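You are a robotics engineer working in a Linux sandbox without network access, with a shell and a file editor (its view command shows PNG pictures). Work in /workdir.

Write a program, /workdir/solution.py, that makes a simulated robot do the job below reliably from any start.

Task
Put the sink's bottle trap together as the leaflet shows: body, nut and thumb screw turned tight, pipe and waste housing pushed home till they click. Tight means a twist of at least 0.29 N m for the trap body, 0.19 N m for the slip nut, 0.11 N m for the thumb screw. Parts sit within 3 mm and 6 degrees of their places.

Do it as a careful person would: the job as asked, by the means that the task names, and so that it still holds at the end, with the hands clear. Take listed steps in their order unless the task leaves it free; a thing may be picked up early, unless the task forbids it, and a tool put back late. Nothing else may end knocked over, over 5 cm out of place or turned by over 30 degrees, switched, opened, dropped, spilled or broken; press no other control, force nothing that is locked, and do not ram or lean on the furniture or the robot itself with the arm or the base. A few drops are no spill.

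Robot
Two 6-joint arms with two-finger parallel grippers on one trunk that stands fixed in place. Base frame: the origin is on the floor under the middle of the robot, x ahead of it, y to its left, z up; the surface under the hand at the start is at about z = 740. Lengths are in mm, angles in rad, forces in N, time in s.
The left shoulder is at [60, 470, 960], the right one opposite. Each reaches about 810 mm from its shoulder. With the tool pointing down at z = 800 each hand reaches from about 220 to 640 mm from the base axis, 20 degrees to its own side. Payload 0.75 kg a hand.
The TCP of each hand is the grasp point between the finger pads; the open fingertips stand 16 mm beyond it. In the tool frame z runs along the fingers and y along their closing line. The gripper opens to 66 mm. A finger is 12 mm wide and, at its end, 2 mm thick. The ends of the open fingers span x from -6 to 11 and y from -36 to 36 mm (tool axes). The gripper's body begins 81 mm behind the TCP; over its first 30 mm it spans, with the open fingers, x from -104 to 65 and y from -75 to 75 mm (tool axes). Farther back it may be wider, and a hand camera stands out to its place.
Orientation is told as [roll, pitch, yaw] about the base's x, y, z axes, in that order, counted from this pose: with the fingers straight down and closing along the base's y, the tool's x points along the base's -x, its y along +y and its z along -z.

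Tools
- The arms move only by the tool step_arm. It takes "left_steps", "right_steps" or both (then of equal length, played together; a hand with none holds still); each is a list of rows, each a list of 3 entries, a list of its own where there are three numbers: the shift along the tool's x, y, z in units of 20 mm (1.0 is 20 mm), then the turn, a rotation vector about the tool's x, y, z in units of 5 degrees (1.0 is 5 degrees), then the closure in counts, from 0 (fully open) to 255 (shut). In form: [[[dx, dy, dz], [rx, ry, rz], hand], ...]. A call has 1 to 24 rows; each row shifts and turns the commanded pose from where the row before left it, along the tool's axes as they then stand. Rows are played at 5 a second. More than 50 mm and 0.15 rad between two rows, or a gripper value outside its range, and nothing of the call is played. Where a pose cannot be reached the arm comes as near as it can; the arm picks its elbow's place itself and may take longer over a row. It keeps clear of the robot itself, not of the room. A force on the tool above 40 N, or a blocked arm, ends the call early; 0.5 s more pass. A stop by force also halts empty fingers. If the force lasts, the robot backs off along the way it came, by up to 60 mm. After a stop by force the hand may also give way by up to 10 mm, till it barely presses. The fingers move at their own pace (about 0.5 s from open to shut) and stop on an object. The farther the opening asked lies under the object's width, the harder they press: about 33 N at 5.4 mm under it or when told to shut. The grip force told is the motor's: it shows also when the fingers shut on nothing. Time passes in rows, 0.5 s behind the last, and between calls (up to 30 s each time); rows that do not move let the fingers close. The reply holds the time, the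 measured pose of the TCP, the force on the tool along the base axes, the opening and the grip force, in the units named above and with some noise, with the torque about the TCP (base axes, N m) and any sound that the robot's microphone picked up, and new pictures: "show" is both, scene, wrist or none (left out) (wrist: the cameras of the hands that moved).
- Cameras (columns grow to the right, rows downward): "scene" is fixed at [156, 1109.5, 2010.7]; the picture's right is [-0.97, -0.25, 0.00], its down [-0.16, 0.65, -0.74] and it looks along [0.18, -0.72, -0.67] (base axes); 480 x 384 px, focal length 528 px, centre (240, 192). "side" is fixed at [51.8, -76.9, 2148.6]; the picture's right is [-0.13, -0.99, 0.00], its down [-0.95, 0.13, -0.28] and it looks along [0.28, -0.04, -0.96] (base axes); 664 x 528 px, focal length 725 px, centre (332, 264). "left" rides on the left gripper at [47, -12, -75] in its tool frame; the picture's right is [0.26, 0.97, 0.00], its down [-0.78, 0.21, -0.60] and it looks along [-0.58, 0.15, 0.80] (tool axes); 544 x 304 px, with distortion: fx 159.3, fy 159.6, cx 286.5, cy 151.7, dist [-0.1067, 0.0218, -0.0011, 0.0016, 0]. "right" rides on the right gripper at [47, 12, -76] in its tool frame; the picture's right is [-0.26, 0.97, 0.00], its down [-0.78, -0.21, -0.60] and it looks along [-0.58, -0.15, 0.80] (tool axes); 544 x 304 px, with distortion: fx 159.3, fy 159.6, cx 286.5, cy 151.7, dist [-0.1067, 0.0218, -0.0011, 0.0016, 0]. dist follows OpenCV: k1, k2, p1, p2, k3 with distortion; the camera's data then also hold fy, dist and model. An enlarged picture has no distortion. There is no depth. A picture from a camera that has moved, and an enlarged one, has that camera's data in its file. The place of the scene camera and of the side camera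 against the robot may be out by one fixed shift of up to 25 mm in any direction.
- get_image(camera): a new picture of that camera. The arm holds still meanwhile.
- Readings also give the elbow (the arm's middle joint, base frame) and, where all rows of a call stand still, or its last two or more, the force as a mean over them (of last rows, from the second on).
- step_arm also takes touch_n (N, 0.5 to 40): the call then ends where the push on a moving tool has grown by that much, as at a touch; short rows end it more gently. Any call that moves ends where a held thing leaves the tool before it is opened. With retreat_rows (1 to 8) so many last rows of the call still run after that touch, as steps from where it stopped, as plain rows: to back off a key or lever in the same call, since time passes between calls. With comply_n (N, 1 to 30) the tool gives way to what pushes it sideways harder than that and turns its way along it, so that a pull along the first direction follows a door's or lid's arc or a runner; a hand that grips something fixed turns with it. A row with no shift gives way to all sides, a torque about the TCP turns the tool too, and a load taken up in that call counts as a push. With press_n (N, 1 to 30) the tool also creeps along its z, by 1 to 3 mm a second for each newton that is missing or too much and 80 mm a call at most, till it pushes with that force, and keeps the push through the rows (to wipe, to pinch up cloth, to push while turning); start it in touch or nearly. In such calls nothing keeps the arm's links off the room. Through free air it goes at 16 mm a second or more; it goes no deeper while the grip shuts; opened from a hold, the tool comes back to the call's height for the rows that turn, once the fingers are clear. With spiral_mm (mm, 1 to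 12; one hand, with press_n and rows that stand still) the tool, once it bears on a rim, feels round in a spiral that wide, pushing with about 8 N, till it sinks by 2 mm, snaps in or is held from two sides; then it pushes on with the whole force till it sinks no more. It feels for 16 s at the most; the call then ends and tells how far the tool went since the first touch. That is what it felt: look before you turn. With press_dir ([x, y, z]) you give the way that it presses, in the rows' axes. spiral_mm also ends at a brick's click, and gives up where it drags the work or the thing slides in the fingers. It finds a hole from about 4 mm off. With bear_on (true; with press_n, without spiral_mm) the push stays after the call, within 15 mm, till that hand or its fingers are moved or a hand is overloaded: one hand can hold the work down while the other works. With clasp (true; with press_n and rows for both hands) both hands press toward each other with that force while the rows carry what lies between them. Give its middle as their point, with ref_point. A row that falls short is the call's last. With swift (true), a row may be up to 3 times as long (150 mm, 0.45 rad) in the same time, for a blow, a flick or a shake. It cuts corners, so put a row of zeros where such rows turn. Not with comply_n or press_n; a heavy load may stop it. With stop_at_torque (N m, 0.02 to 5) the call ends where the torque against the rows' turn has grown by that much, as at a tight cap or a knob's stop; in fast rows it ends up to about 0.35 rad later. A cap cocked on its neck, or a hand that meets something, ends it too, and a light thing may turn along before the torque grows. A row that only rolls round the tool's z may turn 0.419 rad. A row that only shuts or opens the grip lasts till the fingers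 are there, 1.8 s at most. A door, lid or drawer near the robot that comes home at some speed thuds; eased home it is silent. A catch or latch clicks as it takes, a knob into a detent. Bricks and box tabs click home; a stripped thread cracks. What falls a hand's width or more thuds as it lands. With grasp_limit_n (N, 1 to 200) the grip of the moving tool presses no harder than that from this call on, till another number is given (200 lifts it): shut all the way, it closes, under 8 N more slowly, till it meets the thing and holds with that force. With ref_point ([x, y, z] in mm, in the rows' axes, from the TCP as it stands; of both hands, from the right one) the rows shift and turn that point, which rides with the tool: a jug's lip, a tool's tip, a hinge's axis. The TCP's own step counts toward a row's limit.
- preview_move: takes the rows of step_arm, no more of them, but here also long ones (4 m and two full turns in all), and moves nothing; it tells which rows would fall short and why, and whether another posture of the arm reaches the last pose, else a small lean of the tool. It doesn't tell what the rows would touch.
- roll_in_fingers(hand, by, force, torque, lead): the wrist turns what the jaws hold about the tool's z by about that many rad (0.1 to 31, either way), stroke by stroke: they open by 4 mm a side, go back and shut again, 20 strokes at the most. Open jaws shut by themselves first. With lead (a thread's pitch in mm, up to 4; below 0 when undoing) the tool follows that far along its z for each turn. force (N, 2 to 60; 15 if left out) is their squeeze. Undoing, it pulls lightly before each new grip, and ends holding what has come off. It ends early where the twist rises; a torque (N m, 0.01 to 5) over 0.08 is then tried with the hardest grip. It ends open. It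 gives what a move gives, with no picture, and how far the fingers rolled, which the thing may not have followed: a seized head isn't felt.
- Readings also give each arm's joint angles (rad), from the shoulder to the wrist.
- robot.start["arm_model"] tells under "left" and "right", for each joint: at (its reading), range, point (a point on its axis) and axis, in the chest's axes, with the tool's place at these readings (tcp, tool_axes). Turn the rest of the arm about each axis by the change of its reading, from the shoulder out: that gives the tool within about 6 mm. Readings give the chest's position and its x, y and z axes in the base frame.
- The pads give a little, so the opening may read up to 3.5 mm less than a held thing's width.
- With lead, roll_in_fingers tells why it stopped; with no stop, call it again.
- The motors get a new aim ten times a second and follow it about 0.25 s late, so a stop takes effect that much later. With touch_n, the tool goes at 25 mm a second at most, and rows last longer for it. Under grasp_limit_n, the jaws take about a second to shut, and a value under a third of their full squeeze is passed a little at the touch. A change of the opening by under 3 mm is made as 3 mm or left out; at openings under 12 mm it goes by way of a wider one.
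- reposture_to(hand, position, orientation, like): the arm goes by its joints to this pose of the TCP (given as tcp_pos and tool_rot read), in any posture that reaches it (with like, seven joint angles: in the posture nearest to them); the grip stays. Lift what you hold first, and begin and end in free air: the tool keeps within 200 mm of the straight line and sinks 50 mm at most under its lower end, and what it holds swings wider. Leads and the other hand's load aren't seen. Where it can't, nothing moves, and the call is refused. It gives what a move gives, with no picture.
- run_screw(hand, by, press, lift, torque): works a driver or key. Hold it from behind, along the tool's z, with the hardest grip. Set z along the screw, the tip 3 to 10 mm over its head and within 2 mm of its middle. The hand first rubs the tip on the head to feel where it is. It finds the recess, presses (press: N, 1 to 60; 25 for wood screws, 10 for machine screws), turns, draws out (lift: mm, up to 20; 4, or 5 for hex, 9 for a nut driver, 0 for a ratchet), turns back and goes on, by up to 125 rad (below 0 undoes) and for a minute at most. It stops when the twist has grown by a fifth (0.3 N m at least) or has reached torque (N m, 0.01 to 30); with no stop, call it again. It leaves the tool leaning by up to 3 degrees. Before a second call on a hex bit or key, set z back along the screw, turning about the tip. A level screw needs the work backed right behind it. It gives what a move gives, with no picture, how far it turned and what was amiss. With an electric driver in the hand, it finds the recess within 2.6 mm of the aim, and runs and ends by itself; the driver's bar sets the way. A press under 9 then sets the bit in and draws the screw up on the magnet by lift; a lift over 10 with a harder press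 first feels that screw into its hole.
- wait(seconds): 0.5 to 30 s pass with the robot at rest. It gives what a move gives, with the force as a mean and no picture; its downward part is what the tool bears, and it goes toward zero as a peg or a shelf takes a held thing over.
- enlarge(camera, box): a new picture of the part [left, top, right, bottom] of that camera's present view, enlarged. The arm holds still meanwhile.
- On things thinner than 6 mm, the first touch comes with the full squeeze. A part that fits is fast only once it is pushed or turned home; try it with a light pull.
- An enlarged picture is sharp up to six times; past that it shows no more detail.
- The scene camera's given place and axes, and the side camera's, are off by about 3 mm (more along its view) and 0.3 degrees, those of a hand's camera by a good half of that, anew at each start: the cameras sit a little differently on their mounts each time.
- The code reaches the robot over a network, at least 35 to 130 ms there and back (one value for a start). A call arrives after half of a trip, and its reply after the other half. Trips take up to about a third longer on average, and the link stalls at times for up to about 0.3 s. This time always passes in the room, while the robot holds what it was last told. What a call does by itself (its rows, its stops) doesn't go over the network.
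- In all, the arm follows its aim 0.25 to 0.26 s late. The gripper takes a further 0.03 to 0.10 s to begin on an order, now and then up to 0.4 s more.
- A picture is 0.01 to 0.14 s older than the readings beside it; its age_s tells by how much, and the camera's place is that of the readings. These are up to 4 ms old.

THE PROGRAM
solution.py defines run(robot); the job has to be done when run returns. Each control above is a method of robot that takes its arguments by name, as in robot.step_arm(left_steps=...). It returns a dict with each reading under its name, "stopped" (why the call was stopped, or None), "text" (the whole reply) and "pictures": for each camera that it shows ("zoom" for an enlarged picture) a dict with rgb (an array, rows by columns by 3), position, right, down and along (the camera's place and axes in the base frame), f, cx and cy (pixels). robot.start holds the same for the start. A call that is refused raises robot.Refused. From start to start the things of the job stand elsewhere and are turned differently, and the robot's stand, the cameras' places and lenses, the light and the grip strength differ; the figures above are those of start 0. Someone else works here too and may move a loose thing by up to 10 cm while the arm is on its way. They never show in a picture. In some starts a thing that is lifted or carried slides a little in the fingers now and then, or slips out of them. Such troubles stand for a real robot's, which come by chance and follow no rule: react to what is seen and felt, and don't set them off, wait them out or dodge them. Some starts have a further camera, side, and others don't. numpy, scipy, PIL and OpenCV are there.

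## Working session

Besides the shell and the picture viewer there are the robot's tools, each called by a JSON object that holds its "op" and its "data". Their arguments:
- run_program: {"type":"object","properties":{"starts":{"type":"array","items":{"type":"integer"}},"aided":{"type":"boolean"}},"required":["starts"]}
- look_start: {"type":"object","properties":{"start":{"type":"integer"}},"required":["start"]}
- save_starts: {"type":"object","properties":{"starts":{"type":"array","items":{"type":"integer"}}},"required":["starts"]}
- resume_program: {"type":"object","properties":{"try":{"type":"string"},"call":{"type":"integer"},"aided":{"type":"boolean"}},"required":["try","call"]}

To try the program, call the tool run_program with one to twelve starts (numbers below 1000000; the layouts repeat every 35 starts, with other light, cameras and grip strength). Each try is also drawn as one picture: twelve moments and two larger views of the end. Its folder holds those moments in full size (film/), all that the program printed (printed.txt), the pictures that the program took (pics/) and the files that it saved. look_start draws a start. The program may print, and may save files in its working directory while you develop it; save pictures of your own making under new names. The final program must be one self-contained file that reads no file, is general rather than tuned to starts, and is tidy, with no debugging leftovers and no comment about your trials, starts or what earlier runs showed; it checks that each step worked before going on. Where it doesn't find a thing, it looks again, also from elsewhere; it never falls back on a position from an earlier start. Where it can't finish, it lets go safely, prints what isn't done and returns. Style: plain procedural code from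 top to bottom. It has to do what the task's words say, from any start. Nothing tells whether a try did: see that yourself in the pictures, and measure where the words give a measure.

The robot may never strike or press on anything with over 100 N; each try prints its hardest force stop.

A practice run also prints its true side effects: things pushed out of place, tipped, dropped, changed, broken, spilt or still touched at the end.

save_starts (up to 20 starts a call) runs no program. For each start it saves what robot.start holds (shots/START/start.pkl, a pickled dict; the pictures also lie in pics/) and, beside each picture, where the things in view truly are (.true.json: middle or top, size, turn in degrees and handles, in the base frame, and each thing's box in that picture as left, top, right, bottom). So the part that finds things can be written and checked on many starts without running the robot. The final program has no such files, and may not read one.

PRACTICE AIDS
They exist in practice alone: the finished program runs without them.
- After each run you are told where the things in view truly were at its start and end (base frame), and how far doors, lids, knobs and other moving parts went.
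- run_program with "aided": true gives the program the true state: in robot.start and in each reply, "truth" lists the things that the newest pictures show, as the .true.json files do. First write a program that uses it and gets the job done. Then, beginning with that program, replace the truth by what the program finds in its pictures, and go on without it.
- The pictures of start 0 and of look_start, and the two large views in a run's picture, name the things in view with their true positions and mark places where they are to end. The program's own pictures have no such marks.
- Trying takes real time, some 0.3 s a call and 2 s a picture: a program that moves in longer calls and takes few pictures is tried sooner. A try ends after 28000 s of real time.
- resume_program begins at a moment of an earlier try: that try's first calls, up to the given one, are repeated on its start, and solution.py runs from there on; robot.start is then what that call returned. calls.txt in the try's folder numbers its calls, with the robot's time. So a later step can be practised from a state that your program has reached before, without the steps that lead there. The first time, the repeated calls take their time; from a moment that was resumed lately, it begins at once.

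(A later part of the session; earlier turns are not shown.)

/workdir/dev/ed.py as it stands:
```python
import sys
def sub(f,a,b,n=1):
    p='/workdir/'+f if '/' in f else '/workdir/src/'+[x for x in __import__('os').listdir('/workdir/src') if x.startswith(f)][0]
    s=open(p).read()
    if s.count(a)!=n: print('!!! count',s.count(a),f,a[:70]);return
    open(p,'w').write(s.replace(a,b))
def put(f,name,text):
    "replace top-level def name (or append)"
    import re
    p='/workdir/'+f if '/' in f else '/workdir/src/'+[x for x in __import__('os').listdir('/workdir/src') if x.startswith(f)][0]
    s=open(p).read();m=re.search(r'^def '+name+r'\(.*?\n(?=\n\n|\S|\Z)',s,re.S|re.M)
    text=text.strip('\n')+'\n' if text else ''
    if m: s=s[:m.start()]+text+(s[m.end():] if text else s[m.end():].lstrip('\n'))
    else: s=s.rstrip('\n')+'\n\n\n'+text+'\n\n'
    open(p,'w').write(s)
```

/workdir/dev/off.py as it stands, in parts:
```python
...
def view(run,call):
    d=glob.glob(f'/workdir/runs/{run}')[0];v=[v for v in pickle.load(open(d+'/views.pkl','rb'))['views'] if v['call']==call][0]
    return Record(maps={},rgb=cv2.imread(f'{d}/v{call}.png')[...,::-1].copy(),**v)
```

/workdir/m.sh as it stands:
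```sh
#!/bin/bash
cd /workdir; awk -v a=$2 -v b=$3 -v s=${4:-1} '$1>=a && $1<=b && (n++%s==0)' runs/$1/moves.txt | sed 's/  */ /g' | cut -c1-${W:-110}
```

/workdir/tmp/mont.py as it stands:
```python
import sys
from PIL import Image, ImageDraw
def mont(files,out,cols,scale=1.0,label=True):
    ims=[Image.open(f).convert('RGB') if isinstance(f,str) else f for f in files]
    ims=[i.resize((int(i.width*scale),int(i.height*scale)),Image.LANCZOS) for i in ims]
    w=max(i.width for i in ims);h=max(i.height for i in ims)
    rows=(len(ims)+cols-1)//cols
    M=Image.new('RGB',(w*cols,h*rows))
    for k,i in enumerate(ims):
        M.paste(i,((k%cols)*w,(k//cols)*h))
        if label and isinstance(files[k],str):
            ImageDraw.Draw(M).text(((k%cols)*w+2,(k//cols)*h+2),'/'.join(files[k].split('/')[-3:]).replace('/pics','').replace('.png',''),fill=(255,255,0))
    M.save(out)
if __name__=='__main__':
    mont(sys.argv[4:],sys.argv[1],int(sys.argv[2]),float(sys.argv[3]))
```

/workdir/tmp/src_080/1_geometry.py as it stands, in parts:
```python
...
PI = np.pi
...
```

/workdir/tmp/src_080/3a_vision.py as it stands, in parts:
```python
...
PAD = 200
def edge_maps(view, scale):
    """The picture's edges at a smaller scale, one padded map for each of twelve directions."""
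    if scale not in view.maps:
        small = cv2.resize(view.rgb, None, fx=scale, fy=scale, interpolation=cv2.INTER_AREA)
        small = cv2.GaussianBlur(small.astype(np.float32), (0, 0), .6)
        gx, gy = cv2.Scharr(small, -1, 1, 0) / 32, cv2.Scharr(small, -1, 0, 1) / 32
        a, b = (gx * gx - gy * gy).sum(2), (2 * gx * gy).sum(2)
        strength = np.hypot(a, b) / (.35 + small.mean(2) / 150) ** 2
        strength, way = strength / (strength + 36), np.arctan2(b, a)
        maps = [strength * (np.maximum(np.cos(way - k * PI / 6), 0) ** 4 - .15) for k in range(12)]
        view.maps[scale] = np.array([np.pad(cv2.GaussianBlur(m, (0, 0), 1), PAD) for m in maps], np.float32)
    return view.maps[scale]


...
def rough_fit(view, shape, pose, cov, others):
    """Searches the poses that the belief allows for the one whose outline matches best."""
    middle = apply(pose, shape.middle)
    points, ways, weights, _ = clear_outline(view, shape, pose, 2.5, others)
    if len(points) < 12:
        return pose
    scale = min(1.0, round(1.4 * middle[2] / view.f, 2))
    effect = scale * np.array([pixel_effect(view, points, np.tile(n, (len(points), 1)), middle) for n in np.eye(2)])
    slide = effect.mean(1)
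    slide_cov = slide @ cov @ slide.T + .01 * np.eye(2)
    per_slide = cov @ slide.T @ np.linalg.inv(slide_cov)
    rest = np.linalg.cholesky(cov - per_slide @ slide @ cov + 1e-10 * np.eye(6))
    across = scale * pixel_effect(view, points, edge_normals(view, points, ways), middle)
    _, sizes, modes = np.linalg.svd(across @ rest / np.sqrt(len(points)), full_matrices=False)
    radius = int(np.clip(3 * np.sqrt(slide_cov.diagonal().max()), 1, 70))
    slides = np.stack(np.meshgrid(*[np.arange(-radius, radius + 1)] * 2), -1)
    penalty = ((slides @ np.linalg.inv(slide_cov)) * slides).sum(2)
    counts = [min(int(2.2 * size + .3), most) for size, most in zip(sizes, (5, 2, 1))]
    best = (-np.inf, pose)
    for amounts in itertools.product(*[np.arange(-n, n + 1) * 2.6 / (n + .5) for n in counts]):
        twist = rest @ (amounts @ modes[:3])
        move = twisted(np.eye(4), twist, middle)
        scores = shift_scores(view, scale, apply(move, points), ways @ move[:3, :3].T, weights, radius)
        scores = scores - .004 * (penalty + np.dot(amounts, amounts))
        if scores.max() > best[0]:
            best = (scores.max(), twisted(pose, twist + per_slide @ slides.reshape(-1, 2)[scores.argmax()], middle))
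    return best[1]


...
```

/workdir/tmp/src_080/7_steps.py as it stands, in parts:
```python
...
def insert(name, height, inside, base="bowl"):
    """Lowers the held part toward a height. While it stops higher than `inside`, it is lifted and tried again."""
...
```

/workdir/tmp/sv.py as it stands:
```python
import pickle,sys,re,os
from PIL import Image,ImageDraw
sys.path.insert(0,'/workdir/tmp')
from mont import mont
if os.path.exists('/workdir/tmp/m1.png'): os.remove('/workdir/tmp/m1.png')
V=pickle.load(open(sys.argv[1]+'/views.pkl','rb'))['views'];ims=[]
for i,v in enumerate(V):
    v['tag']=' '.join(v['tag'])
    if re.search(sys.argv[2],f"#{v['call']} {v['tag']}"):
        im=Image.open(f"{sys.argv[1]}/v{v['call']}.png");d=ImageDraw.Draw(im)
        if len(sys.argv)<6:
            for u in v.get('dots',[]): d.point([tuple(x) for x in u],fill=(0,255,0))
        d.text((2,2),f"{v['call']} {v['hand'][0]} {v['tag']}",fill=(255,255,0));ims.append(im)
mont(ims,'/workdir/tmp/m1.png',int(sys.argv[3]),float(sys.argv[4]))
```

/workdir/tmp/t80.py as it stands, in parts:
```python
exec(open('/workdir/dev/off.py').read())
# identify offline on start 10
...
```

{"op": "run_program", "data": {"starts": [20,21,22,23,24,25,26,27,28,29,30,31], "aided": true}}

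```text
start 20: the program ran to its end; ended at 2333 s after 1722 calls; force stops 0; side effects: none; picture: runs/081_start20/film.png
truly, at the start (base frame, mm): trap bowl middle [338.0, -29.0, 773.0], turned 142.0 degrees; bowl seal middle [346.0, 99.0, 763.0], turned -90.0 degrees; pipe washer middle [346.0, 189.0, 765.0], turned -90.0 degrees; waste gasket middle [347.0, -161.0, 764.0], turned -90.0 degrees; waste strainer middle [306.0, -328.0, 758.0], turned -83.0 degrees; trap body middle [504.0, -4.0, 777.0], turned 8.0 degrees; slip nut middle [399.0, 262.0, 761.0], turned 141.0 degrees; inlet pipe middle [496.0, -98.0, 770.0], turned 98.0 degrees; waste housing middle [383.0, -432.0, 759.0], turned -35.0 degrees; thumb screw middle [428.0, -332.0, 764.0], turned 21.0 degrees; trap board middle [406.0, -31.0, 754.0], turned -90.0 degrees
truly, at the end (base frame, mm): trap bowl middle [300.0, -90.0, 773.0], turned -121.0 degrees; bowl seal middle [301.0, -91.0, 783.0], turned -6.0 degrees; pipe washer middle [300.0, -90.0, 864.0], turned 137.0 degrees; waste gasket middle [300.0, -90.0, 934.0], turned -16.0 degrees; waste strainer middle [300.0, -90.0, 932.0], turned -55.0 degrees; trap body middle [301.0, -102.0, 824.0], turned -88.0 degrees; slip nut middle [300.0, -90.0, 861.0], turned -90.0 degrees; inlet pipe middle [300.0, -90.0, 868.0], turned -26.0 degrees; waste housing middle [300.0, -90.0, 916.0], turned -4.0 degrees; thumb screw middle [300.0, -90.0, 933.0], turned 161.0 degrees

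start 21: the program ran to its end; ended at 2032 s after 1755 calls; force stops 0; side effects: none; picture: runs/081_start21/film.png
truly, at the start (base frame, mm): trap bowl middle [352.0, -36.0, 773.0], turned -76.0 degrees; bowl seal middle [338.0, 110.0, 763.0], turned -90.0 degrees; pipe washer middle [338.0, 200.0, 765.0], turned -90.0 degrees; waste gasket middle [338.0, -150.0, 764.0], turned -90.0 degrees; waste strainer middle [290.0, -282.0, 758.0], turned -2.0 degrees; trap body middle [534.0, 146.0, 777.0], turned -123.0 degrees; slip nut middle [430.0, 281.0, 761.0], turned 83.0 degrees; inlet pipe middle [547.0, -33.0, 770.0], turned 49.0 degrees; waste housing middle [348.0, -357.0, 771.0], turned -90.0 degrees; thumb screw middle [418.0, -248.0, 764.0], turned 16.0 degrees; trap board middle [398.0, -20.0, 754.0], turned -90.0 degrees; trap leaflet middle [731.0, 146.0, 873.0], turned -98.0 degrees
truly, at the end (base frame, mm): trap bowl middle [311.0, -60.0, 773.0], turned -78.0 degrees; bowl seal middle [311.0, -61.0, 783.0], turned -105.0 degrees; pipe washer middle [311.0, -60.0, 864.0], turned -142.0 degrees; waste gasket middle [428.0, -154.0, 754.0], turned -34.0 degrees; waste strainer middle [290.0, -282.0, 758.0], turned -2.0 degrees; trap body middle [321.0, -67.0, 824.0], turned -34.0 degrees; slip nut middle [470.0, -346.0, 761.0], turned -40.0 degrees; inlet pipe middle [547.0, -33.0, 770.0], turned 49.0 degrees; waste housing middle [348.0, -357.0, 771.0], turned -90.0 degrees; thumb screw middle [411.0, -225.0, 764.0], turned 16.0 degrees
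At the seal: the bowl is not where it was.
At the nut: the nut does not go in.
At the nut: the nut does not go in.
At the nut: the nut does not go in.
At the nut: the other hand cannot get at the trap.
At the nut: the other hand cannot get at the trap.
At the nut: the other hand cannot get at the trap.
At the nut: the other hand cannot get at the trap.
Gave up, as the other hand cannot get at the trap. Not fitted: nut, pipe, housing, gasket, strainer, screw

start 22: the program did not end by itself; ended at 134 s after 53 calls; force stops 0; side effects: none; picture: runs/081_start22/film.png
truly, at the start (base frame, mm): trap bowl middle [453.0, 60.0, 773.0], turned 10.0 degrees; bowl seal middle [378.0, 78.0, 763.0], turned -90.0 degrees; pipe washer middle [377.0, 168.0, 765.0], turned -90.0 degrees; waste gasket middle [379.0, -182.0, 764.0], turned -90.0 degrees; waste strainer middle [324.0, -375.0, 758.0], turned 112.0 degrees; trap body middle [503.0, -190.0, 777.0], turned -125.0 degrees; slip nut middle [297.0, 181.0, 761.0], turned 18.0 degrees; inlet pipe middle [602.0, -104.0, 768.0], turned 52.0 degrees; waste housing middle [538.0, -341.0, 771.0], turned -87.0 degrees; thumb screw middle [379.0, -348.0, 764.0], turned -161.0 degrees; trap board middle [438.0, -51.0, 754.0], turned -90.0 degrees
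truly, at the end (base frame, mm): trap bowl middle [453.0, 60.0, 773.0], turned 10.0 degrees; bowl seal middle [378.0, 78.0, 763.0], turned -90.0 degrees; pipe washer middle [377.0, 168.0, 765.0], turned -90.0 degrees; waste gasket middle [379.0, -182.0, 764.0], turned -90.0 degrees; waste strainer middle [324.0, -375.0, 758.0], turned 112.0 degrees; trap body middle [503.0, -190.0, 777.0], turned -125.0 degrees; slip nut middle [297.0, 181.0, 761.0], turned 18.0 degrees; inlet pipe middle [602.0, -104.0, 768.0], turned 52.0 degrees; waste housing middle [538.0, -341.0, 771.0], turned -87.0 degrees; thumb screw middle [379.0, -348.0, 764.0], turned -161.0 degrees; trap board middle [438.0, -51.0, 754.0], turned -90.0 degrees

start 23: the program ran to its end; ended at 2449 s after 1899 calls; force stops 0; side effects: none; picture: runs/081_start23/film.png
truly, at the start (base frame, mm): trap bowl middle [406.0, 36.0, 773.0], turned 30.0 degrees; bowl seal middle [394.0, 130.0, 763.0], turned -92.0 degrees; pipe washer middle [398.0, 220.0, 765.0], turned -92.0 degrees; waste gasket middle [385.0, -130.0, 764.0], turned -92.0 degrees; waste strainer middle [492.0, -354.0, 758.0], turned 27.0 degrees; trap body middle [571.0, 10.0, 777.0], turned -67.0 degrees; slip nut middle [485.0, 227.0, 761.0], turned 83.0 degrees; inlet pipe middle [579.0, -74.0, 770.0], turned 154.0 degrees; waste housing middle [307.0, -263.0, 771.0], turned -179.0 degrees; thumb screw middle [541.0, -292.0, 764.0], turned -17.0 degrees; trap board middle [450.0, -2.0, 754.0], turned -92.0 degrees; trap leaflet middle [793.0, 211.0, 873.0], turned -102.0 degrees
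truly, at the end (base frame, mm): trap bowl middle [319.0, -105.0, 773.0], turned 62.0 degrees; bowl seal middle [319.0, -104.0, 783.0], turned 126.0 degrees; pipe washer middle [319.0, -105.0, 864.0], turned 180.0 degrees; waste gasket middle [318.0, -104.0, 934.0], turned -1.0 degrees; waste strainer middle [319.0, -105.0, 932.0], turned 68.0 degrees; trap body middle [321.0, -116.0, 824.0], turned -82.0 degrees; slip nut middle [319.0, -105.0, 861.0], turned -144.0 degrees; inlet pipe middle [319.0, -105.0, 868.0], turned 1.0 degrees; waste housing middle [319.0, -105.0, 916.0], turned -162.0 degrees; thumb screw middle [319.0, -105.0, 933.0], turned 19.0 degrees
At the screw: the screw is not where it was.

start 24: the program ran to its end; ended at 1803 s after 1121 calls; force stops 0; side effects: none; picture: runs/081_start24/film.png
truly, at the start (base frame, mm): trap bowl middle [334.0, -96.0, 773.0], turned 82.0 degrees; bowl seal middle [337.0, 65.0, 763.0], turned -89.0 degrees; pipe washer middle [336.0, 155.0, 765.0], turned -89.0 degrees; waste gasket middle [341.0, -195.0, 764.0], turned -89.0 degrees; waste strainer middle [363.0, -291.0, 758.0], turned -81.0 degrees; trap body middle [491.0, 158.0, 777.0], turned 89.0 degrees; slip nut middle [389.0, 301.0, 761.0], turned -3.0 degrees; inlet pipe middle [543.0, -85.0, 770.0], turned 10.0 degrees; waste housing middle [303.0, -410.0, 771.0], turned -91.0 degrees; thumb screw middle [375.0, -411.0, 764.0], turned 59.0 degrees; trap board middle [399.0, -64.0, 754.0], turned -89.0 degrees; trap leaflet middle [724.0, 237.0, 873.0], turned -81.0 degrees
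truly, at the end (base frame, mm): trap bowl middle [550.0, -255.0, 781.0], turned 165.0 degrees; bowl seal middle [552.0, -245.0, 780.0], turned -11.0 degrees; pipe washer middle [335.0, 155.0, 765.0], turned -89.0 degrees; waste gasket middle [341.0, -195.0, 764.0], turned -89.0 degrees; waste strainer middle [363.0, -292.0, 758.0], turned -81.0 degrees; trap body middle [569.0, -207.0, 774.0], turned -10.0 degrees; slip nut middle [388.0, 301.0, 761.0], turned -3.0 degrees; inlet pipe middle [543.0, -85.0, 770.0], turned 10.0 degrees; waste housing middle [303.0, -411.0, 771.0], turned -91.0 degrees; thumb screw middle [370.0, -408.0, 764.0], turned 59.0 degrees
At the body: the body is not where it was.
At the body: the bowl is not where it was.
At the body: the body is not where it was.
At the body: the body is not where it was.
At the body: the body is not where it was.
At the body: the body is not where it was.
At the body: the body is not where it was.
Gave up, as the body is not where it was. Not fitted: body, washer, nut, pipe, housing, gasket, strainer, screw

start 25: the program ran to its end; ended at 2277 s after 1691 calls; force stops 0; side effects: none; picture: runs/081_start25/film.png
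truly, at the start (base frame, mm): trap bowl middle [335.0, -48.0, 773.0], turned 165.0 degrees; bowl seal middle [327.0, 123.0, 763.0], turned -90.0 degrees; pipe washer middle [327.0, 213.0, 765.0], turned -90.0 degrees; waste gasket middle [328.0, -137.0, 764.0], turned -90.0 degrees; waste strainer middle [492.0, -335.0, 758.0], turned 151.0 degrees; trap body middle [475.0, 152.0, 777.0], turned 70.0 degrees; slip nut middle [478.0, 272.0, 761.0], turned -19.0 degrees; inlet pipe middle [495.0, -37.0, 770.0], turned 90.0 degrees; waste housing middle [309.0, -379.0, 771.0], turned -175.0 degrees; thumb screw middle [489.0, -245.0, 764.0], turned 130.0 degrees; trap board middle [388.0, -7.0, 754.0], turned -90.0 degrees
truly, at the end (base frame, mm): trap bowl middle [352.0, -198.0, 773.0], turned 89.0 degrees; bowl seal middle [351.0, -197.0, 783.0], turned -27.0 degrees; pipe washer middle [352.0, -197.0, 864.0], turned -67.0 degrees; waste gasket middle [351.0, -198.0, 934.0], turned -74.0 degrees; waste strainer middle [352.0, -198.0, 932.0], turned 176.0 degrees; trap body middle [357.0, -208.0, 824.0], turned -62.0 degrees; slip nut middle [352.0, -198.0, 861.0], turned 76.0 degrees; inlet pipe middle [352.0, -198.0, 868.0], turned 91.0 degrees; waste housing middle [352.0, -198.0, 916.0], turned -162.0 degrees; thumb screw middle [352.0, -198.0, 933.0], turned -179.0 degrees

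start 26: the program ran to its end; ended at 2620 s after 1978 calls; force stops 0; side effects: none; picture: runs/081_start26/film.png
truly, at the start (base frame, mm): trap bowl middle [370.0, 3.0, 773.0], turned 69.0 degrees; bowl seal middle [343.0, 115.0, 763.0], turned -92.0 degrees; pipe washer middle [347.0, 204.0, 765.0], turned -92.0 degrees; waste gasket middle [333.0, -145.0, 764.0], turned -92.0 degrees; waste strainer middle [443.0, -370.0, 758.0], turned -139.0 degrees; trap body middle [466.0, 19.0, 777.0], turned -133.0 degrees; slip nut middle [455.0, 353.0, 761.0], turned 50.0 degrees; inlet pipe middle [555.0, -205.0, 768.0], turned -63.0 degrees; waste housing middle [426.0, -249.0, 771.0], turned -116.0 degrees; thumb screw middle [320.0, -316.0, 764.0], turned 124.0 degrees; trap board middle [398.0, -18.0, 754.0], turned -92.0 degrees
truly, at the end (base frame, mm): trap bowl middle [302.0, -78.0, 773.0], turned 158.0 degrees; bowl seal middle [302.0, -77.0, 783.0], turned 23.0 degrees; pipe washer middle [302.0, -78.0, 864.0], turned 161.0 degrees; waste gasket middle [301.0, -78.0, 934.0], turned 5.0 degrees; waste strainer middle [302.0, -79.0, 932.0], turned -87.0 degrees; trap body middle [304.0, -90.0, 824.0], turned -78.0 degrees; slip nut middle [302.0, -78.0, 861.0], turned -118.0 degrees; inlet pipe middle [302.0, -78.0, 868.0], turned -48.0 degrees; waste housing middle [302.0, -78.0, 916.0], turned -109.0 degrees; thumb screw middle [302.0, -78.0, 933.0], turned -160.0 degrees
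At the body: the body is not where it was.
At the body: the body is not where it was.
At the washer: the washer is not where it was.

start 27: the program ran to its end; ended at 2278 s after 1661 calls; force stops 0; side effects: none; picture: runs/081_start27/film.png
truly, at the start (base frame, mm): trap bowl middle [348.0, -62.0, 773.0], turned 113.0 degrees; bowl seal middle [334.0, 96.0, 763.0], turned -90.0 degrees; pipe washer middle [334.0, 186.0, 765.0], turned -90.0 degrees; waste gasket middle [334.0, -164.0, 764.0], turned -90.0 degrees; waste strainer middle [323.0, -300.0, 758.0], turned 81.0 degrees; trap body middle [493.0, 42.0, 777.0], turned -46.0 degrees; slip nut middle [434.0, 351.0, 761.0], turned 117.0 degrees; inlet pipe middle [498.0, -61.0, 770.0], turned 3.0 degrees; waste housing middle [499.0, -332.0, 771.0], turned 114.0 degrees; thumb screw middle [308.0, -399.0, 764.0], turned -126.0 degrees; trap board middle [394.0, -34.0, 754.0], turned -90.0 degrees
truly, at the end (base frame, mm): trap bowl middle [299.0, -96.0, 773.0], turned -138.0 degrees; bowl seal middle [300.0, -96.0, 783.0], turned -1.0 degrees; pipe washer middle [299.0, -95.0, 864.0], turned -177.0 degrees; waste gasket middle [299.0, -96.0, 934.0], turned -41.0 degrees; waste strainer middle [300.0, -96.0, 932.0], turned 141.0 degrees; trap body middle [302.0, -107.0, 824.0], turned -75.0 degrees; slip nut middle [299.0, -96.0, 861.0], turned 1.0 degrees; inlet pipe middle [299.0, -96.0, 868.0], turned -38.0 degrees; waste housing middle [299.0, -96.0, 916.0], turned 157.0 degrees; thumb screw middle [299.0, -96.0, 933.0], turned 162.0 degrees

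start 28: the program ran to its end; ended at 2444 s after 1949 calls; force stops 0; side effects: none; picture: runs/081_start28/film.png
truly, at the start (base frame, mm): trap bowl middle [436.0, -128.0, 773.0], turned 58.0 degrees; bowl seal middle [385.0, 6.0, 763.0], turned -90.0 degrees; pipe washer middle [385.0, 96.0, 765.0], turned -90.0 degrees; waste gasket middle [386.0, -254.0, 764.0], turned -90.0 degrees; waste strainer middle [336.0, -433.0, 758.0], turned -169.0 degrees; trap body middle [592.0, -59.0, 776.0], turned 3.0 degrees; slip nut middle [545.0, 117.0, 761.0], turned -145.0 degrees; inlet pipe middle [530.0, -227.0, 770.0], turned 177.0 degrees; waste housing middle [469.0, -360.0, 771.0], turned -124.0 degrees; thumb screw middle [301.0, -359.0, 764.0], turned -170.0 degrees; trap board middle [445.0, -124.0, 754.0], turned -90.0 degrees
truly, at the end (base frame, mm): trap bowl middle [342.0, -128.0, 773.0], turned 2.0 degrees; bowl seal middle [341.0, -127.0, 783.0], turned 134.0 degrees; pipe washer middle [342.0, -128.0, 864.0], turned -47.0 degrees; waste gasket middle [342.0, -129.0, 934.0], turned 15.0 degrees; waste strainer middle [343.0, -128.0, 932.0], turned -94.0 degrees; trap body middle [349.0, -138.0, 824.0], turned -57.0 degrees; slip nut middle [342.0, -128.0, 861.0], turned -117.0 degrees; inlet pipe middle [342.0, -128.0, 868.0], turned 92.0 degrees; waste housing middle [342.0, -128.0, 916.0], turned -94.0 degrees; thumb screw middle [342.0, -128.0, 933.0], turned 175.0 degrees
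At the gasket: the gasket is not where it was.
At the gasket: the gasket is not where it was.
At the strainer: the strainer does not go in.
At the strainer: the strainer does not go in.

start 29: the program ran to its end; ended at 2110 s after 1596 calls; force stops 0; side effects: none; picture: runs/081_start29/film.png
truly, at the start (base frame, mm): trap bowl middle [340.0, -99.0, 773.0], turned 132.0 degrees; bowl seal middle [340.0, 74.0, 763.0], turned -88.0 degrees; pipe washer middle [337.0, 164.0, 765.0], turned -88.0 degrees; waste gasket middle [348.0, -186.0, 764.0], turned -88.0 degrees; waste strainer middle [446.0, -443.0, 753.0], turned -152.0 degrees; trap body middle [516.0, 98.0, 777.0], turned -44.0 degrees; slip nut middle [405.0, 301.0, 761.0], turned -59.0 degrees; inlet pipe middle [557.0, -135.0, 770.0], turned 48.0 degrees; waste housing middle [330.0, -375.0, 771.0], turned -71.0 degrees; thumb screw middle [524.0, -362.0, 764.0], turned 162.0 degrees; trap board middle [404.0, -54.0, 754.0], turned -88.0 degrees; trap leaflet middle [760.0, 172.0, 873.0], turned -92.0 degrees
truly, at the end (base frame, mm): trap bowl middle [294.0, -79.0, 773.0], turned -165.0 degrees; bowl seal middle [293.0, -80.0, 783.0], turned -66.0 degrees; pipe washer middle [294.0, -80.0, 864.0], turned -81.0 degrees; waste gasket middle [293.0, -79.0, 934.0], turned 72.0 degrees; waste strainer middle [293.0, -79.0, 932.0], turned -3.0 degrees; trap body middle [288.0, -90.0, 824.0], turned -119.0 degrees; slip nut middle [294.0, -79.0, 861.0], turned 4.0 degrees; inlet pipe middle [294.0, -79.0, 868.0], turned -79.0 degrees; waste housing middle [294.0, -79.0, 916.0], turned -26.0 degrees; thumb screw middle [294.0, -79.0, 933.0], turned -167.0 degrees
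At the washer: the washer is not where it was.

start 30: the program ran to its end; ended at 723 s after 490 calls; force stops 0; side effects: none; picture: runs/081_start30/film.png
truly, at the start (base frame, mm): trap bowl middle [510.0, -136.0, 773.0], turned 40.0 degrees; bowl seal middle [443.0, 23.0, 763.0], turned -89.0 degrees; pipe washer middle [441.0, 113.0, 765.0], turned -89.0 degrees; waste gasket middle [449.0, -237.0, 764.0], turned -89.0 degrees; waste strainer middle [487.0, -470.0, 758.0], turned 51.0 degrees; trap body middle [663.0, -172.0, 777.0], turned -108.0 degrees; slip nut middle [586.0, 177.0, 761.0], turned 40.0 degrees; inlet pipe middle [610.0, -4.0, 770.0], turned -77.0 degrees; waste housing middle [390.0, -361.0, 771.0], turned 84.0 degrees; thumb screw middle [564.0, -424.0, 764.0], turned 149.0 degrees; trap board middle [506.0, -105.0, 754.0], turned -89.0 degrees
truly, at the end (base frame, mm): trap bowl middle [397.0, -170.0, 773.0], turned -81.0 degrees; bowl seal middle [474.0, 22.0, 780.0], turned -55.0 degrees; pipe washer middle [441.0, 113.0, 765.0], turned -89.0 degrees; waste gasket middle [511.0, -300.0, 754.0], turned -9.0 degrees; waste strainer middle [487.0, -470.0, 758.0], turned 51.0 degrees; trap body middle [663.0, -172.0, 777.0], turned -108.0 degrees; slip nut middle [586.0, 177.0, 761.0], turned 40.0 degrees; inlet pipe middle [610.0, -4.0, 770.0], turned -77.0 degrees; waste housing middle [390.0, -361.0, 771.0], turned 84.0 degrees; thumb screw middle [565.0, -423.0, 764.0], turned 149.0 degrees
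At the bowl: the gasket is not where it was.
At the seal: the seal is not where it was.
At the seal: the seal cannot be taken.
At the seal: the seal cannot be taken.
At the seal: the seal cannot be taken.
At the seal: the seal cannot be taken.
At the seal: the seal cannot be taken.
At the seal: the seal cannot be taken.
Gave up, as the seal cannot be taken. Not fitted: seal, body, washer, nut, pipe, housing, gasket, strainer, screw

start 31: the program did not end by itself; ended at 157 s after 58 calls; force stops 0; side effects: none; picture: runs/081_start31/film.png
truly, at the start (base frame, mm): trap bowl middle [378.0, 28.0, 773.0], turned -35.0 degrees; bowl seal middle [390.0, 135.0, 763.0], turned -91.0 degrees; pipe washer middle [392.0, 225.0, 765.0], turned -91.0 degrees; waste gasket middle [383.0, -125.0, 764.0], turned -91.0 degrees; waste strainer middle [488.0, -434.0, 746.0], turned 117.0 degrees; trap body middle [546.0, 190.0, 777.0], turned -161.0 degrees; slip nut middle [451.0, 336.0, 761.0], turned -108.0 degrees; inlet pipe middle [592.0, -138.0, 769.0], turned -108.0 degrees; waste housing middle [365.0, -321.0, 771.0], turned 106.0 degrees; thumb screw middle [459.0, -325.0, 764.0], turned 134.0 degrees; trap board middle [447.0, 3.0, 754.0], turned -91.0 degrees
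truly, at the end (base frame, mm): trap bowl middle [378.0, 28.0, 773.0], turned -35.0 degrees; bowl seal middle [390.0, 135.0, 763.0], turned -91.0 degrees; pipe washer middle [392.0, 225.0, 765.0], turned -91.0 degrees; waste gasket middle [383.0, -125.0, 764.0], turned -91.0 degrees; waste strainer middle [488.0, -434.0, 746.0], turned 117.0 degrees; trap body middle [546.0, 190.0, 777.0], turned -161.0 degrees; slip nut middle [451.0, 336.0, 761.0], turned -108.0 degrees; inlet pipe middle [592.0, -138.0, 769.0], turned -108.0 degrees; waste housing middle [365.0, -321.0, 771.0], turned 106.0 degrees; thumb screw middle [459.0, -325.0, 764.0], turned 134.0 degrees; trap board middle [447.0, 3.0, 754.0], turned -91.0 degrees; trap leaflet middle [793.0, 158.0, 873.0], turned -100.0 degrees
```

```bash
cd /workdir; for r in 22 31; do ls runs/081_start$r | head -50 | tr '\n' ' '; cat runs/081_start$r/printed.txt | tail -5; tail -4 runs/081_start$r/o.txt; tail -3 runs/081_start$r/calls.txt | cut -c1-200; done
```

```text
calls.txt film film.png moves.txt o.txt pics printed.txt solution.py v10.png v12.png v14.png v16.png v18.png v21.png v24.png v26.png v29.png v31.png v33.png v35.png v37.png v39.png v4.png v41.png v43.png v46.png v49.png v51.png v53.png v6.png v8.png #46 r sight ok s0.66 h1.00 x1 gasket at [ 378.4 -178.3  764.8] tilt 0.9
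#49 r sight ok s0.79 h1.00 x0 gasket at [ 378.3 -178.3  764.6] tilt 0.9
#51 r sight ok s0.81 h1.00 x3 gasket at [ 377.1 -179.5  762.3] tilt 0.5
#51 identify [ 380. -187.  764.] {'gasket'}
51 102.1 s enlarge
52 134.1 s step_arm
53 134.2 s enlarge
calls.txt film film.png moves.txt o.txt pics printed.txt solution.py v10.png v12.png v14.png v16.png v18.png v21.png v24.png v26.png v29.png v31.png v33.png v35.png v37.png v39.png v4.png v41.png v43.png v46.png v49.png v51.png v54.png v56.png v58.png v6.png v8.png #51 r sight ok s0.77 h1.00 x2 gasket at [ 384.8 -121.9  762.3] tilt 0.2
#51 identify [ 386. -147.  764.] {'gasket'}
#56 l sight ok s0.82 h1.00 x2 body at [565.4 146.2 781.6] tilt 91.5
#56 identify [553. 182. 784.] {'body'}
56 153.8 s enlarge
57 157.2 s step_arm
58 157.2 s enlarge
```

```bash
cd /workdir && python - <<'EOF'
import sys; sys.path.insert(0,'/workdir/dev')
from ed import *
sub('3a','scale = min(1.0, round(1.4 * middle[2] / view.f, 2))','scale = min(1.0, 1.2 ** round(np.log(1.4 * middle[2] / view.f) / np.log(1.2)))')
sub('3a','''        maps = [strength * (np.maximum(np.cos(way - k * PI / 6), 0) ** 4 - .15) for k in range(12)]
        view.maps[scale] = np.array([np.pad(cv2.GaussianBlur(m, (0, 0), 1), PAD) for m in maps], np.float32)
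''','''        view.maps[scale] = np.zeros((12, *np.add(way.shape, 2 * PAD)), np.float32)
        for k, edges in enumerate(view.maps[scale][:, PAD:-PAD, PAD:-PAD]):
            edges[:] = cv2.GaussianBlur(strength * (np.maximum(np.cos(way - k * PI / 6), 0) ** 4 - .15), (0, 0), 1)
''')
EOF
timeout 400 python tmp/t81.py; awk '/checkpoint seal/{f=1} f' runs/081_start24/o.txt | head -60 | cut -c1-170
```

```text
import 82 MB now 82
(307, 544, 3) (1444, 650, 3)
overview 2.6s 217 MB now 171
(307, 544, 3) (1503, 692, 3)
overview 3.1s 217 MB now 167
(307, 544, 3) (1538, 877, 3)
overview 4.3s 252 MB now 252
(307, 544, 3) (1474, 690, 3)
overview 3.1s 252 MB now 228
(307, 544, 3) (1119, 603, 3)
close 3.7s 252 MB now 124
(307, 544, 3) (656, 550, 3)
close 1.5s 252 MB now 175
== checkpoint seal call 335 t 487.0
#335 PICK body left w 57 wall 0 tilt 1 slant 0.00 cost 0.65
#340 l sight ok s0.78 h0.96 x15 s0.78 h0.96 x3 body at [457.8 143.5 780.5] tilt 91.0
#347 l steer 7 steps ok rad 0.4 tan -0.7 z 0.3 F [0.0, 0.1, 2.4] reach 521
#348 l sight ok s0.77 h0.92 x4 s0.77 h0.92 x1 body at [457.6 143.6 780.8] tilt 91.1
#356 l steer 8 steps ok rad 0.1 tan -0.2 z -0.0 F [-0.4, 0.2, 3.0] reach 521
#367 back_off rad [-0.4  0.1  2.2  1.3  1.   3.1  4.6  0.4 -3.9] tan 1.6
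#368 l sight ok s0.65 h0.79 x4 s0.65 h0.79 x4 body at [458.1 148.1 838.7] tilt 89.2 in hand [ 4.7 -0.2  7.8] axis [-57.2  -2.5  -1.4]
   width 55.2 30.6
#368 PUT body at [235.   7. 780.] lean 91.0
#372 l sight ok s0.77 h0.78 x23 s0.77 h0.78 x3 body at [232.8   4.8 827.4] tilt 91.9 in hand [ 6.3 -0.4  6.3] axis [-57.3  -2.1  -0.6]
#383 l steer 10 steps ok rad -1.6 tan -0.1 z 0.3 F [-0.4, -0.2, 2.7] reach 495
#392 back_off rad [ 0.2  1.9  3.3  5.4  3.9  1.1 -0.9 -6.3] tan 0.4
#393 l sight ok s0.77 h1.00 x1 s0.78 h1.00 x0 body at [232.4   8.5 780.4] tilt 91.2
#393 PICK body right w 46.2 wall 0 tilt 31 slant 0.00 cost 1.65
#400 r sight ok s0.77 h0.94 x2 s0.77 h0.94 x0 body at [232.7   8.6 780. ] tilt 91.1
#400 r steer 0 steps ok rad -2.4 tan -2.6 z -7.6 F [10.1, 14.1, -2.7] reach 538
#401 r sight ok s0.77 h0.94 x1 s0.77 h0.94 x0 body at [232.8   8.6 780. ] tilt 91.0
#411 r steer 10 steps ok rad -0.8 tan -0.1 z 0.6 F [4.6, 5.8, 0.2] reach 538
#423 r sight ok s0.72 h0.76 x6 s0.72 h0.76 x6 body at [229.7   7.4 843.8] tilt 90.6 in hand [-64.5  -5.4  46.1] axis [ 49.4   3.  -28.9]
   width 45.0 30.9
#423 PUT body at [ 505. -248.  752.] lean 0.0
#428 r sight ok s0.72 h0.75 x2 s0.72 h0.75 x0 body at [ 507.  -248.9  794.3] tilt 0.1 in hand [-64.3  -5.4  46.2] axis [ 49.3   3.2 -29. ]
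#438 r steer 10 steps ok rad -0.2 tan 0.1 z 0.1 F [-5.0, -6.5, 2.7] reach 497
#447 r sight ok s0.79 h1.00 x0 s0.79 h1.00 x0 body at [ 505.1 -249.2  752.4] tilt 0.3
#447 PICK body right w 46.2 wall 0 tilt 0 slant -0.00 cost 0.14
#452 r sight ok s0.79 h1.00 x1 s0.79 h1.00 x0 body at [ 505.1 -249.5  752.5] tilt 0.2
#463 r steer 11 steps ok rad -0.1 tan 1.0 z 0.4 F [0.8, 1.0, 2.1] reach 497
#464 r sight ok s0.78 h1.00 x1 s0.78 h1.00 x0 body at [ 505.  -249.6  752.5] tilt 0.1
#472 r steer 8 steps ok rad 0.1 tan -1.0 z 0.2 F [2.2, 0.0, 2.1] reach 497
#482 r sight ok s0.77 h0.88 x1 s0.77 h0.88 x1 body at [ 506.1 -250.6  818.1] tilt 0.2 in hand [ 0.4 -1.1 79. ] axis [ -0.7   0.5 -57.3]
   width 44.2 30.6
#487 r sight ok s0.78 h0.88 x0 s0.78 h0.88 x0 body at [316.2 -83.9 829.1] tilt 0.3 in hand [ 0.5 -1.1 78.8] axis [ -0.7   0.5 -57.3]
#487 r sight FAIL s0.77 h0.18 x1 s0.77 h0.18 x1 bowl at [315.1 -83.4 752. ] tilt 0.0
#489 r sight ok s0.80 h0.86 x6 s0.80 h0.86 x6 bowl at [313.7 -83.5 751.9] tilt 0.6
#493 r sight ok s0.77 h0.88 x0 s0.77 h0.88 x0 body at [315.1 -85.  827.7] tilt 0.3 in hand [ 0.5 -1.1 78.8] axis [ -0.8   0.4 -57.3]
#493 r sight ok s0.81 h0.27 x5 s0.81 h0.27 x4 bowl at [313.5 -83.5 751.8] tilt 0.7
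#500 r steer 7 steps HIT rad 0.8 tan 0.1 z 9.6 F [2.0, 2.3, 9.2] reach 463
#516 l sight FAIL s0.55 h0.95 x7 s0.55 h0.95 x7 bowl at [314.9 -81.4 807.5] tilt 0.6 in hand [ -3.8   0.1 119.3] axis [  0.9   0.3 -57.3]
#517 l sight ok s0.60 h0.98 x5 s0.60 h0.98 x5 bowl at [316.7 -93.3 811.3] tilt 5.5 in hand [-14.8   5.3 115.4] axis [  5.7  -2.5 -57. ]
#523 l sight ok new s0.60 h1.00 x11 s0.69 h0.98 x5 bowl at [316.8 -78.2 808.7] tilt 1.5 in hand [ -0.9   0.8 119.3] axis [ -0.6  -0.  -57.3]
#531 STEADY h 13.5 lift 50 w 50.8
#534 r sight ok s0.80 h0.89 x1 s0.80 h0.89 x1 body at [318.7 -78.8 849.2] tilt 1.1
#544 stroke False drag 0.09 -2.85:-0.04 -1.76:0.14 -0.66:0.13 0.44:0.11 1.54:0.12 2.64:0.12 w 44.8
#547 r sight ok s0.80 h0.80 x1 s0.80 h0.80 x0 body at [317.  -80.6 846.7] tilt 1.2
#555 stroke False drag 0.08 -2.85:-0.04 -1.76:0.12 -0.66:0.16 0.44:0.15 1.55:0.10 2.65:0.15 w 45.2
#558 r sight ok s0.82 h0.89 x1 s0.82 h0.89 x0 body at [316.1 -80.8 843.1] tilt 1.4
#562 r steer 4 steps ok rad 1.1 tan -0.7 z -0.1 F [2.3, 2.0, 2.1] reach 464
   !! 568 stopped in row 15 (right hand): the torque grew by the amount asked
#571 stroke True drag 0.09 -2.84:-0.01 -1.75:0.14 -0.65:0.17 0.25:-0.67 0.25:-0.11 0.26:0.50 0.28:0.95 w 43.6
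#574 r sight ok s0.82 h0.98 x1 s0.82 h0.98 x0 body at [310.4 -81.9 839.8] tilt 1.5
#591 r steer 11 steps HIT rad -0.0 tan -0.4 z 4.6 F [0.6, 0.8, 7.0] reach 462
#606 r sight FAIL s0.00 h0.01 x0 s0.00 h0.01 x0 bowl at [314.2 -84.1 752. ] tilt 0.0
#606 r sight FAIL s0.50 h0.84 x28 s0.50 h0.84 x28 body at [314.2 -84.1 785. ] tilt 0.0
#606 TROUBLE the body is not where it was screw_on>seat_of
   T bowl [327.0, -73.0, 773.0] yaw 147.0 tilt 0 z [752.0, 795.0] body [328.0, -85.0, 824.0] yaw -86.0 tilt 0 z [785.0, 863.0]
== checkpoint t608 call 609 t 872.8
#611 r sight ok new s0.57 h0.99 x28 s0.82 h0.97 x5 body at [331.6 -77.2 786.1] tilt 0.1
#613 r sight ok s0.79 h0.99 x1 body at [331.8 -77.2 785.6] tilt 0.0
#613 PICK body right w 46.2 wall 0 tilt 0 slant -0.00 cost 0.14
```

```bash
cd /workdir; awk '/checkpoint t608/{f=1} f' runs/081_start24/o.txt | head -44 | cut -c1-150; ./m.sh 081_start24 574 606 | cut -c1-110
```

```text
== checkpoint t608 call 609 t 872.8
#611 r sight ok new s0.57 h0.99 x28 s0.82 h0.97 x5 body at [331.6 -77.2 786.1] tilt 0.1
#613 r sight ok s0.79 h0.99 x1 body at [331.8 -77.2 785.6] tilt 0.0
#613 PICK body right w 46.2 wall 0 tilt 0 slant -0.00 cost 0.14
#617 r sight ok s0.80 h1.00 x2 s0.80 h1.00 x0 body at [331.5 -77.3 785.4] tilt 0.2
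#628 r steer 11 steps ok rad 0.4 tan -0.7 z 0.6 F [-0.2, 1.5, 2.2] reach 478
#629 r sight ok s0.80 h1.00 x1 s0.80 h1.00 x0 body at [331.5 -77.1 785.4] tilt 0.2
#639 r steer 10 steps ok rad 0.0 tan 0.6 z -0.0 F [-0.1, 1.0, 2.6] reach 478
#649 back_off rad [-1.1 -0.3 -0.3 -0.2  2.6  1.7  1.  -2.4] tan 0.5
#650 r sight ok s0.79 h0.86 x1 s0.79 h0.86 x1 body at [329.8 -77.3 848.3] tilt 0.7 in hand [-2.8 -1.  78.4] axis [  0.8   0.1 -57.3]
   width 44.4 30.1
#655 r sight ok s0.81 h0.86 x0 s0.81 h0.86 x0 body at [315.9 -84.7 828.7] tilt 0.3 in hand [-2.8 -1.2 78.4] axis [  0.8   0.2 -57.3]
#655 r sight FAIL s0.80 h0.14 x5 s0.82 h0.12 x5 bowl at [314.2 -84.1 752. ] tilt 0.0
#657 r sight FAIL s0.17 h0.81 x6 s0.16 h0.75 x6 bowl at [314.2 -84.1 752. ] tilt 0.0
#659 r sight FAIL s0.16 h0.73 x3 s0.16 h0.74 x1 bowl at [314.2 -84.1 752. ] tilt 0.0
#661 r sight FAIL s0.00 h0.02 x0 s0.00 h0.03 x0 bowl at [314.2 -84.1 752. ] tilt 0.0
#663 r sight FAIL s0.00 h0.02 x0 s0.00 h0.01 x0 bowl at [314.2 -84.1 752. ] tilt 0.0
#663 TROUBLE the bowl is not where it was screw_on>bring_over>peek_at
   T bowl [355.0, -61.0, 841.0] yaw -65.0 tilt 1 z [819.0, 863.0] body [361.0, -51.0, 892.0] yaw 62.0 tilt 1 z [852.0, 931.0]
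== checkpoint t665 call 666 t 941.5
#668 r sight ok s0.81 h0.86 x0 s0.81 h0.86 x0 body at [359.8 -64.6 853.2] tilt 0.6 in hand [-2.8 -1.2 78.4] axis [  0.8   0.3 -57.3]
#668 PUT body at [ 485. -218.  752.] lean 0.0
#674 r sight ok s0.80 h0.86 x0 s0.80 h0.86 x0 body at [ 482.8 -218.   786. ] tilt 0.2 in hand [-2.9 -1.3 78.5] axis [  0.8   0.3 -57.3]
#676 r steer 2 steps HIT rad 4.5 tan -2.1 z 34.8 F [4.8, 3.4, 8.7] reach 494
#686 r sight FAIL s0.56 h0.94 x17 s0.54 h0.96 x3 body at [ 484.5 -218.1  752. ] tilt 0.0
#687 r sight FAIL s0.57 h1.00 x13 s0.56 h1.00 x4 body at [ 484.5 -218.1  752. ] tilt 0.0
#687 TROUBLE the body is not where it was recover>put_down>check
   T bowl [485.0, -213.0, 773.0] yaw 115.0 tilt 0 z [752.0, 795.0] body [479.0, -224.0, 824.0] yaw -118.0 tilt 0 z [785.0, 863.0]
== checkpoint t689 call 690 t 969.3
#692 r sight FAIL s0.58 h1.00 x18 s0.57 h1.00 x24 body at [ 484.5 -218.1  752. ] tilt 0.0
#694 r sight FAIL s0.42 h1.00 x18 s0.49 h1.00 x4 body at [ 484.5 -218.1  752. ] tilt 0.0
#696 r sight FAIL s0.46 h1.00 x18 s0.52 h1.00 x6 body at [ 484.5 -218.1  752. ] tilt 0.0
#702 identify [ 489. -214.  784.] NOTHING
#731 identify [ 487. -219.  802.] NOTHING
#734 identify [193. 201. 780.] NOTHING
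#736 identify [198.  27. 793.] NOTHING
#738 identify [197. 261. 790.] NOTHING
   !! 752 right hand out of reach: row 1 (row 1: the arm is stretched; short by 10.0 mm and 0.017 rad)
#760 r sight ok s0.71 h1.00 x1 body at [ 494.6 -230.8  781.5] tilt 91.3
#760 identify [ 481. -194.  783.] {'body'}
#760 PICK body right w 46.2 wall 0 tilt 31 slant 0.00 cost 0.98
#765 r sight ok s0.78 h0.97 x3 s0.78 h0.97 x0 body at [ 495.  -230.6  780.9] tilt 91.2
#775 r steer 10 steps ok rad 0.2 tan -0.2 z 0.2 F [1.2, 1.7, 3.1] reach 513
#776 r sight ok s0.78 h0.95 x0 s0.78 h0.95 x0 body at [ 495.  -230.6  780.9] tilt 91.2
575 r 3 r461.7 t548.3 z920.1 F -0 1 -0.2 Mz -0.12 w 45.4 4.9 q6 0.84 lag 1 1 0 2 2 -34 grasp_limit_n=3 
576 r 3 r461.7 t548.2 z919.9 F 3 0 0.6 Mz -0.03 w 43.8 28.4 q6 0.84 lag 1 1 0 2 2 -34 grasp_limit_n=200 
577 l 3 r599.8 t-626.3 z820.5 F -1 0 0.6 Mz 0.01 w 66.0 0.1 q6 -0.37 lag -7 15 6 12 10 13 grasp_limit_n=200 
578 l 9 r538.0 t-601.1 z831.3 F 6 1 -6.3 Mz 0.14 w 66.0 0.1 q6 -0.31 lag -10 24 -1 11 17 8 
579 l 6 r511.8 t-587.4 z863.4 F 5 1 -6.9 Mz 0.01 w 66.0 0.1 q6 -0.33 lag -9 24 0 11 13 17 
580 r 13 r460.7 t547.9 z919.9 F -2 1 -0.7 Mz -0.06 w 43.8 27.7 q6 -0.90 lag 1 0 1 1 5 -26 
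581 r 5 r463.4 t546.0 z922.1 F 3 1 1.6 Mz -0.04 w 43.8 28.4 q6 -0.91 lag 4 -1 -8 1 6 -28 
582 r 1 r460.7 t545.4 z914.2 F 2 0 1.7 Mz -0.08 w 43.8 28.4 q6 -0.91 lag 6 0 -10 0 8 -26 
583 r 1 r459.5 t543.5 z908.5 F 1 1 1.5 Mz -0.08 w 43.8 28.3 q6 -0.91 lag 5 -5 -10 1 8 -27 
584 r 1 r459.7 t543.4 z900.8 F 1 -0 2.5 Mz -0.05 w 43.8 27.9 q6 -0.92 lag 5 -4 -13 1 10 -28 
585 r 1 r458.6 t543.3 z893.2 F 1 1 2.6 Mz -0.08 w 43.8 28.4 q6 -0.92 lag 5 -6 -11 0 9 -27 
586 r 1 r458.8 t543.2 z884.8 F 1 1 2.1 Mz -0.03 w 43.8 28.3 q6 -0.92 lag 4 -5 -11 1 10 -28 
587 r 1 r458.7 t543.1 z876.8 F 1 1 2.1 Mz -0.06 w 43.8 28.2 q6 -0.92 lag 4 -6 -10 1 9 -28 
588 r 1 r458.9 t543.1 z872.1 F 1 0 1.7 Mz -0.04 w 43.8 27.7 q6 -0.92 lag 4 -7 -10 0 8 -28 
589 r 1 r459.2 t543.1 z868.6 F 1 -0 2.3 Mz 0.0 w 43.8 27.6 q6 -0.92 lag 3 -6 -12 0 9 -29 
590 r 1 r458.4 t543.0 z866.8 F 1 -0 4.5 Mz -0.04 w 43.8 27.9 q6 -0.92 lag 3 -7 -11 0 10 -29 
591 r 1 r458.4 t543.1 z866.7 F 1 -0 7.0 Mz 0.0 w 43.8 27.8 q6 -0.92 lag 2 -11 -12 0 15 -30 
592 r 1 r459.3 t543.9 z866.6 F 5 1 5.1 Mz -0.07 w 43.8 27.8 q6 -0.92 lag 2 -3 -6 3 10 -31 
593 r 1 r459.3 t543.9 z866.6 F -5 1 -0.2 Mz 0.02 w 43.8 28.1 q6 -0.92 lag 2 2 -3 2 10 -31 
594 r 3 r459.3 t543.5 z866.7 F 3 -1 0.0 Mz 0.03 w 64.0 0.0 q6 -0.92 lag 2 1 -3 -1 10 -32 grasp_limit_n=200 
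595 r 1 r459.2 t544.0 z867.0 F -2 1 -3.1 Mz -0.07 w 64.0 0.1 q6 -0.92 lag 2 10 8 2 8 -31 
596 r 1 r460.4 t544.4 z867.1 F 3 1 -3.7 Mz 0.01 w 64.0 0.1 q6 -0.92 lag 2 14 8 4 2 -32 
597 r 1 r461.0 t544.3 z868.4 F 3 -1 -4.6 Mz -0.05 w 64.0 0.0 q6 -0.92 lag 2 18 7 4 3 -32 
598 r 1 r460.5 t544.7 z874.0 F -1 1 -3.8 Mz -0.04 w 64.0 0.2 q6 -0.92 lag 3 16 7 5 1 -32 
599 r 1 r459.6 t544.7 z879.2 F 1 0 -5.1 Mz -0.06 w 64.0 0.0 q6 -0.92 lag 4 15 8 6 -1 -32 
600 r 1 r459.4 t543.0 z881.7 F 1 1 -3.7 Mz -0.05 w 64.0 0.2 q6 -0.92 lag 3 14 6 6 1 -32 
601 r 5 r458.0 t543.3 z930.6 F -0 1 -4.1 Mz 0.05 w 64.0 0.1 q6 -0.92 lag 2 13 14 6 -3 -36 
602 l 11 r541.0 t-334.8 z905.6 F -0 0 -4.5 Mz -0.01 w 66.0 0.1 q6 0.02 lag -9 25 13 -3145 -684 3157 
603 repo l 0 r489.9 t-213.2 z955.4 F 1 1 -5.1 Mz -0.04 w 66.0 0.1 q6 -0.00 lag -6 26 15 5 3 -5 
604 l 13 r224.8 t37.1 z1116.1 F 0 -1 -3.9 Mz 0.02 w 66.0 0.0 q6 -0.01 lag -7 12 14 -2 4 -5 
605 r 11 r459.9 t533.5 z922.4 F 9 -0 -1.6 Mz 0.13 w 64.0 0.1 q6 -0.13 lag -2 16 -9 15 6 -54 
```

```bash
cd /workdir; python tmp/sv.py runs/081_start24 '^#(574|606|611|613) ' 2 1; ./m.sh 081_start24 605 612 | cut -c1-110
```

```text
605 r 11 r459.9 t533.5 z922.4 F 9 -0 -1.6 Mz 0.13 w 64.0 0.1 q6 -0.13 lag -2 16 -9 15 6 -54 
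609 r 1 r459.7 t533.4 z922.6 F 9 -0 -0.5 Mz 0.09 w 64.0 0.0 q6 -0.13 lag -2 15 -8 15 6 -54 
610 r 5 r457.3 t532.0 z947.8 F -0 0 -3.1 Mz 0.05 w 64.0 0.0 q6 -0.11 lag -3 11 2 9 8 -42 
612 r 11 r427.9 t448.6 z916.8 F 9 -1 -2.4 Mz 0.03 w 64.0 0.1 q6 -0.36 lag 2 32 -34 -8 32 -15 
```

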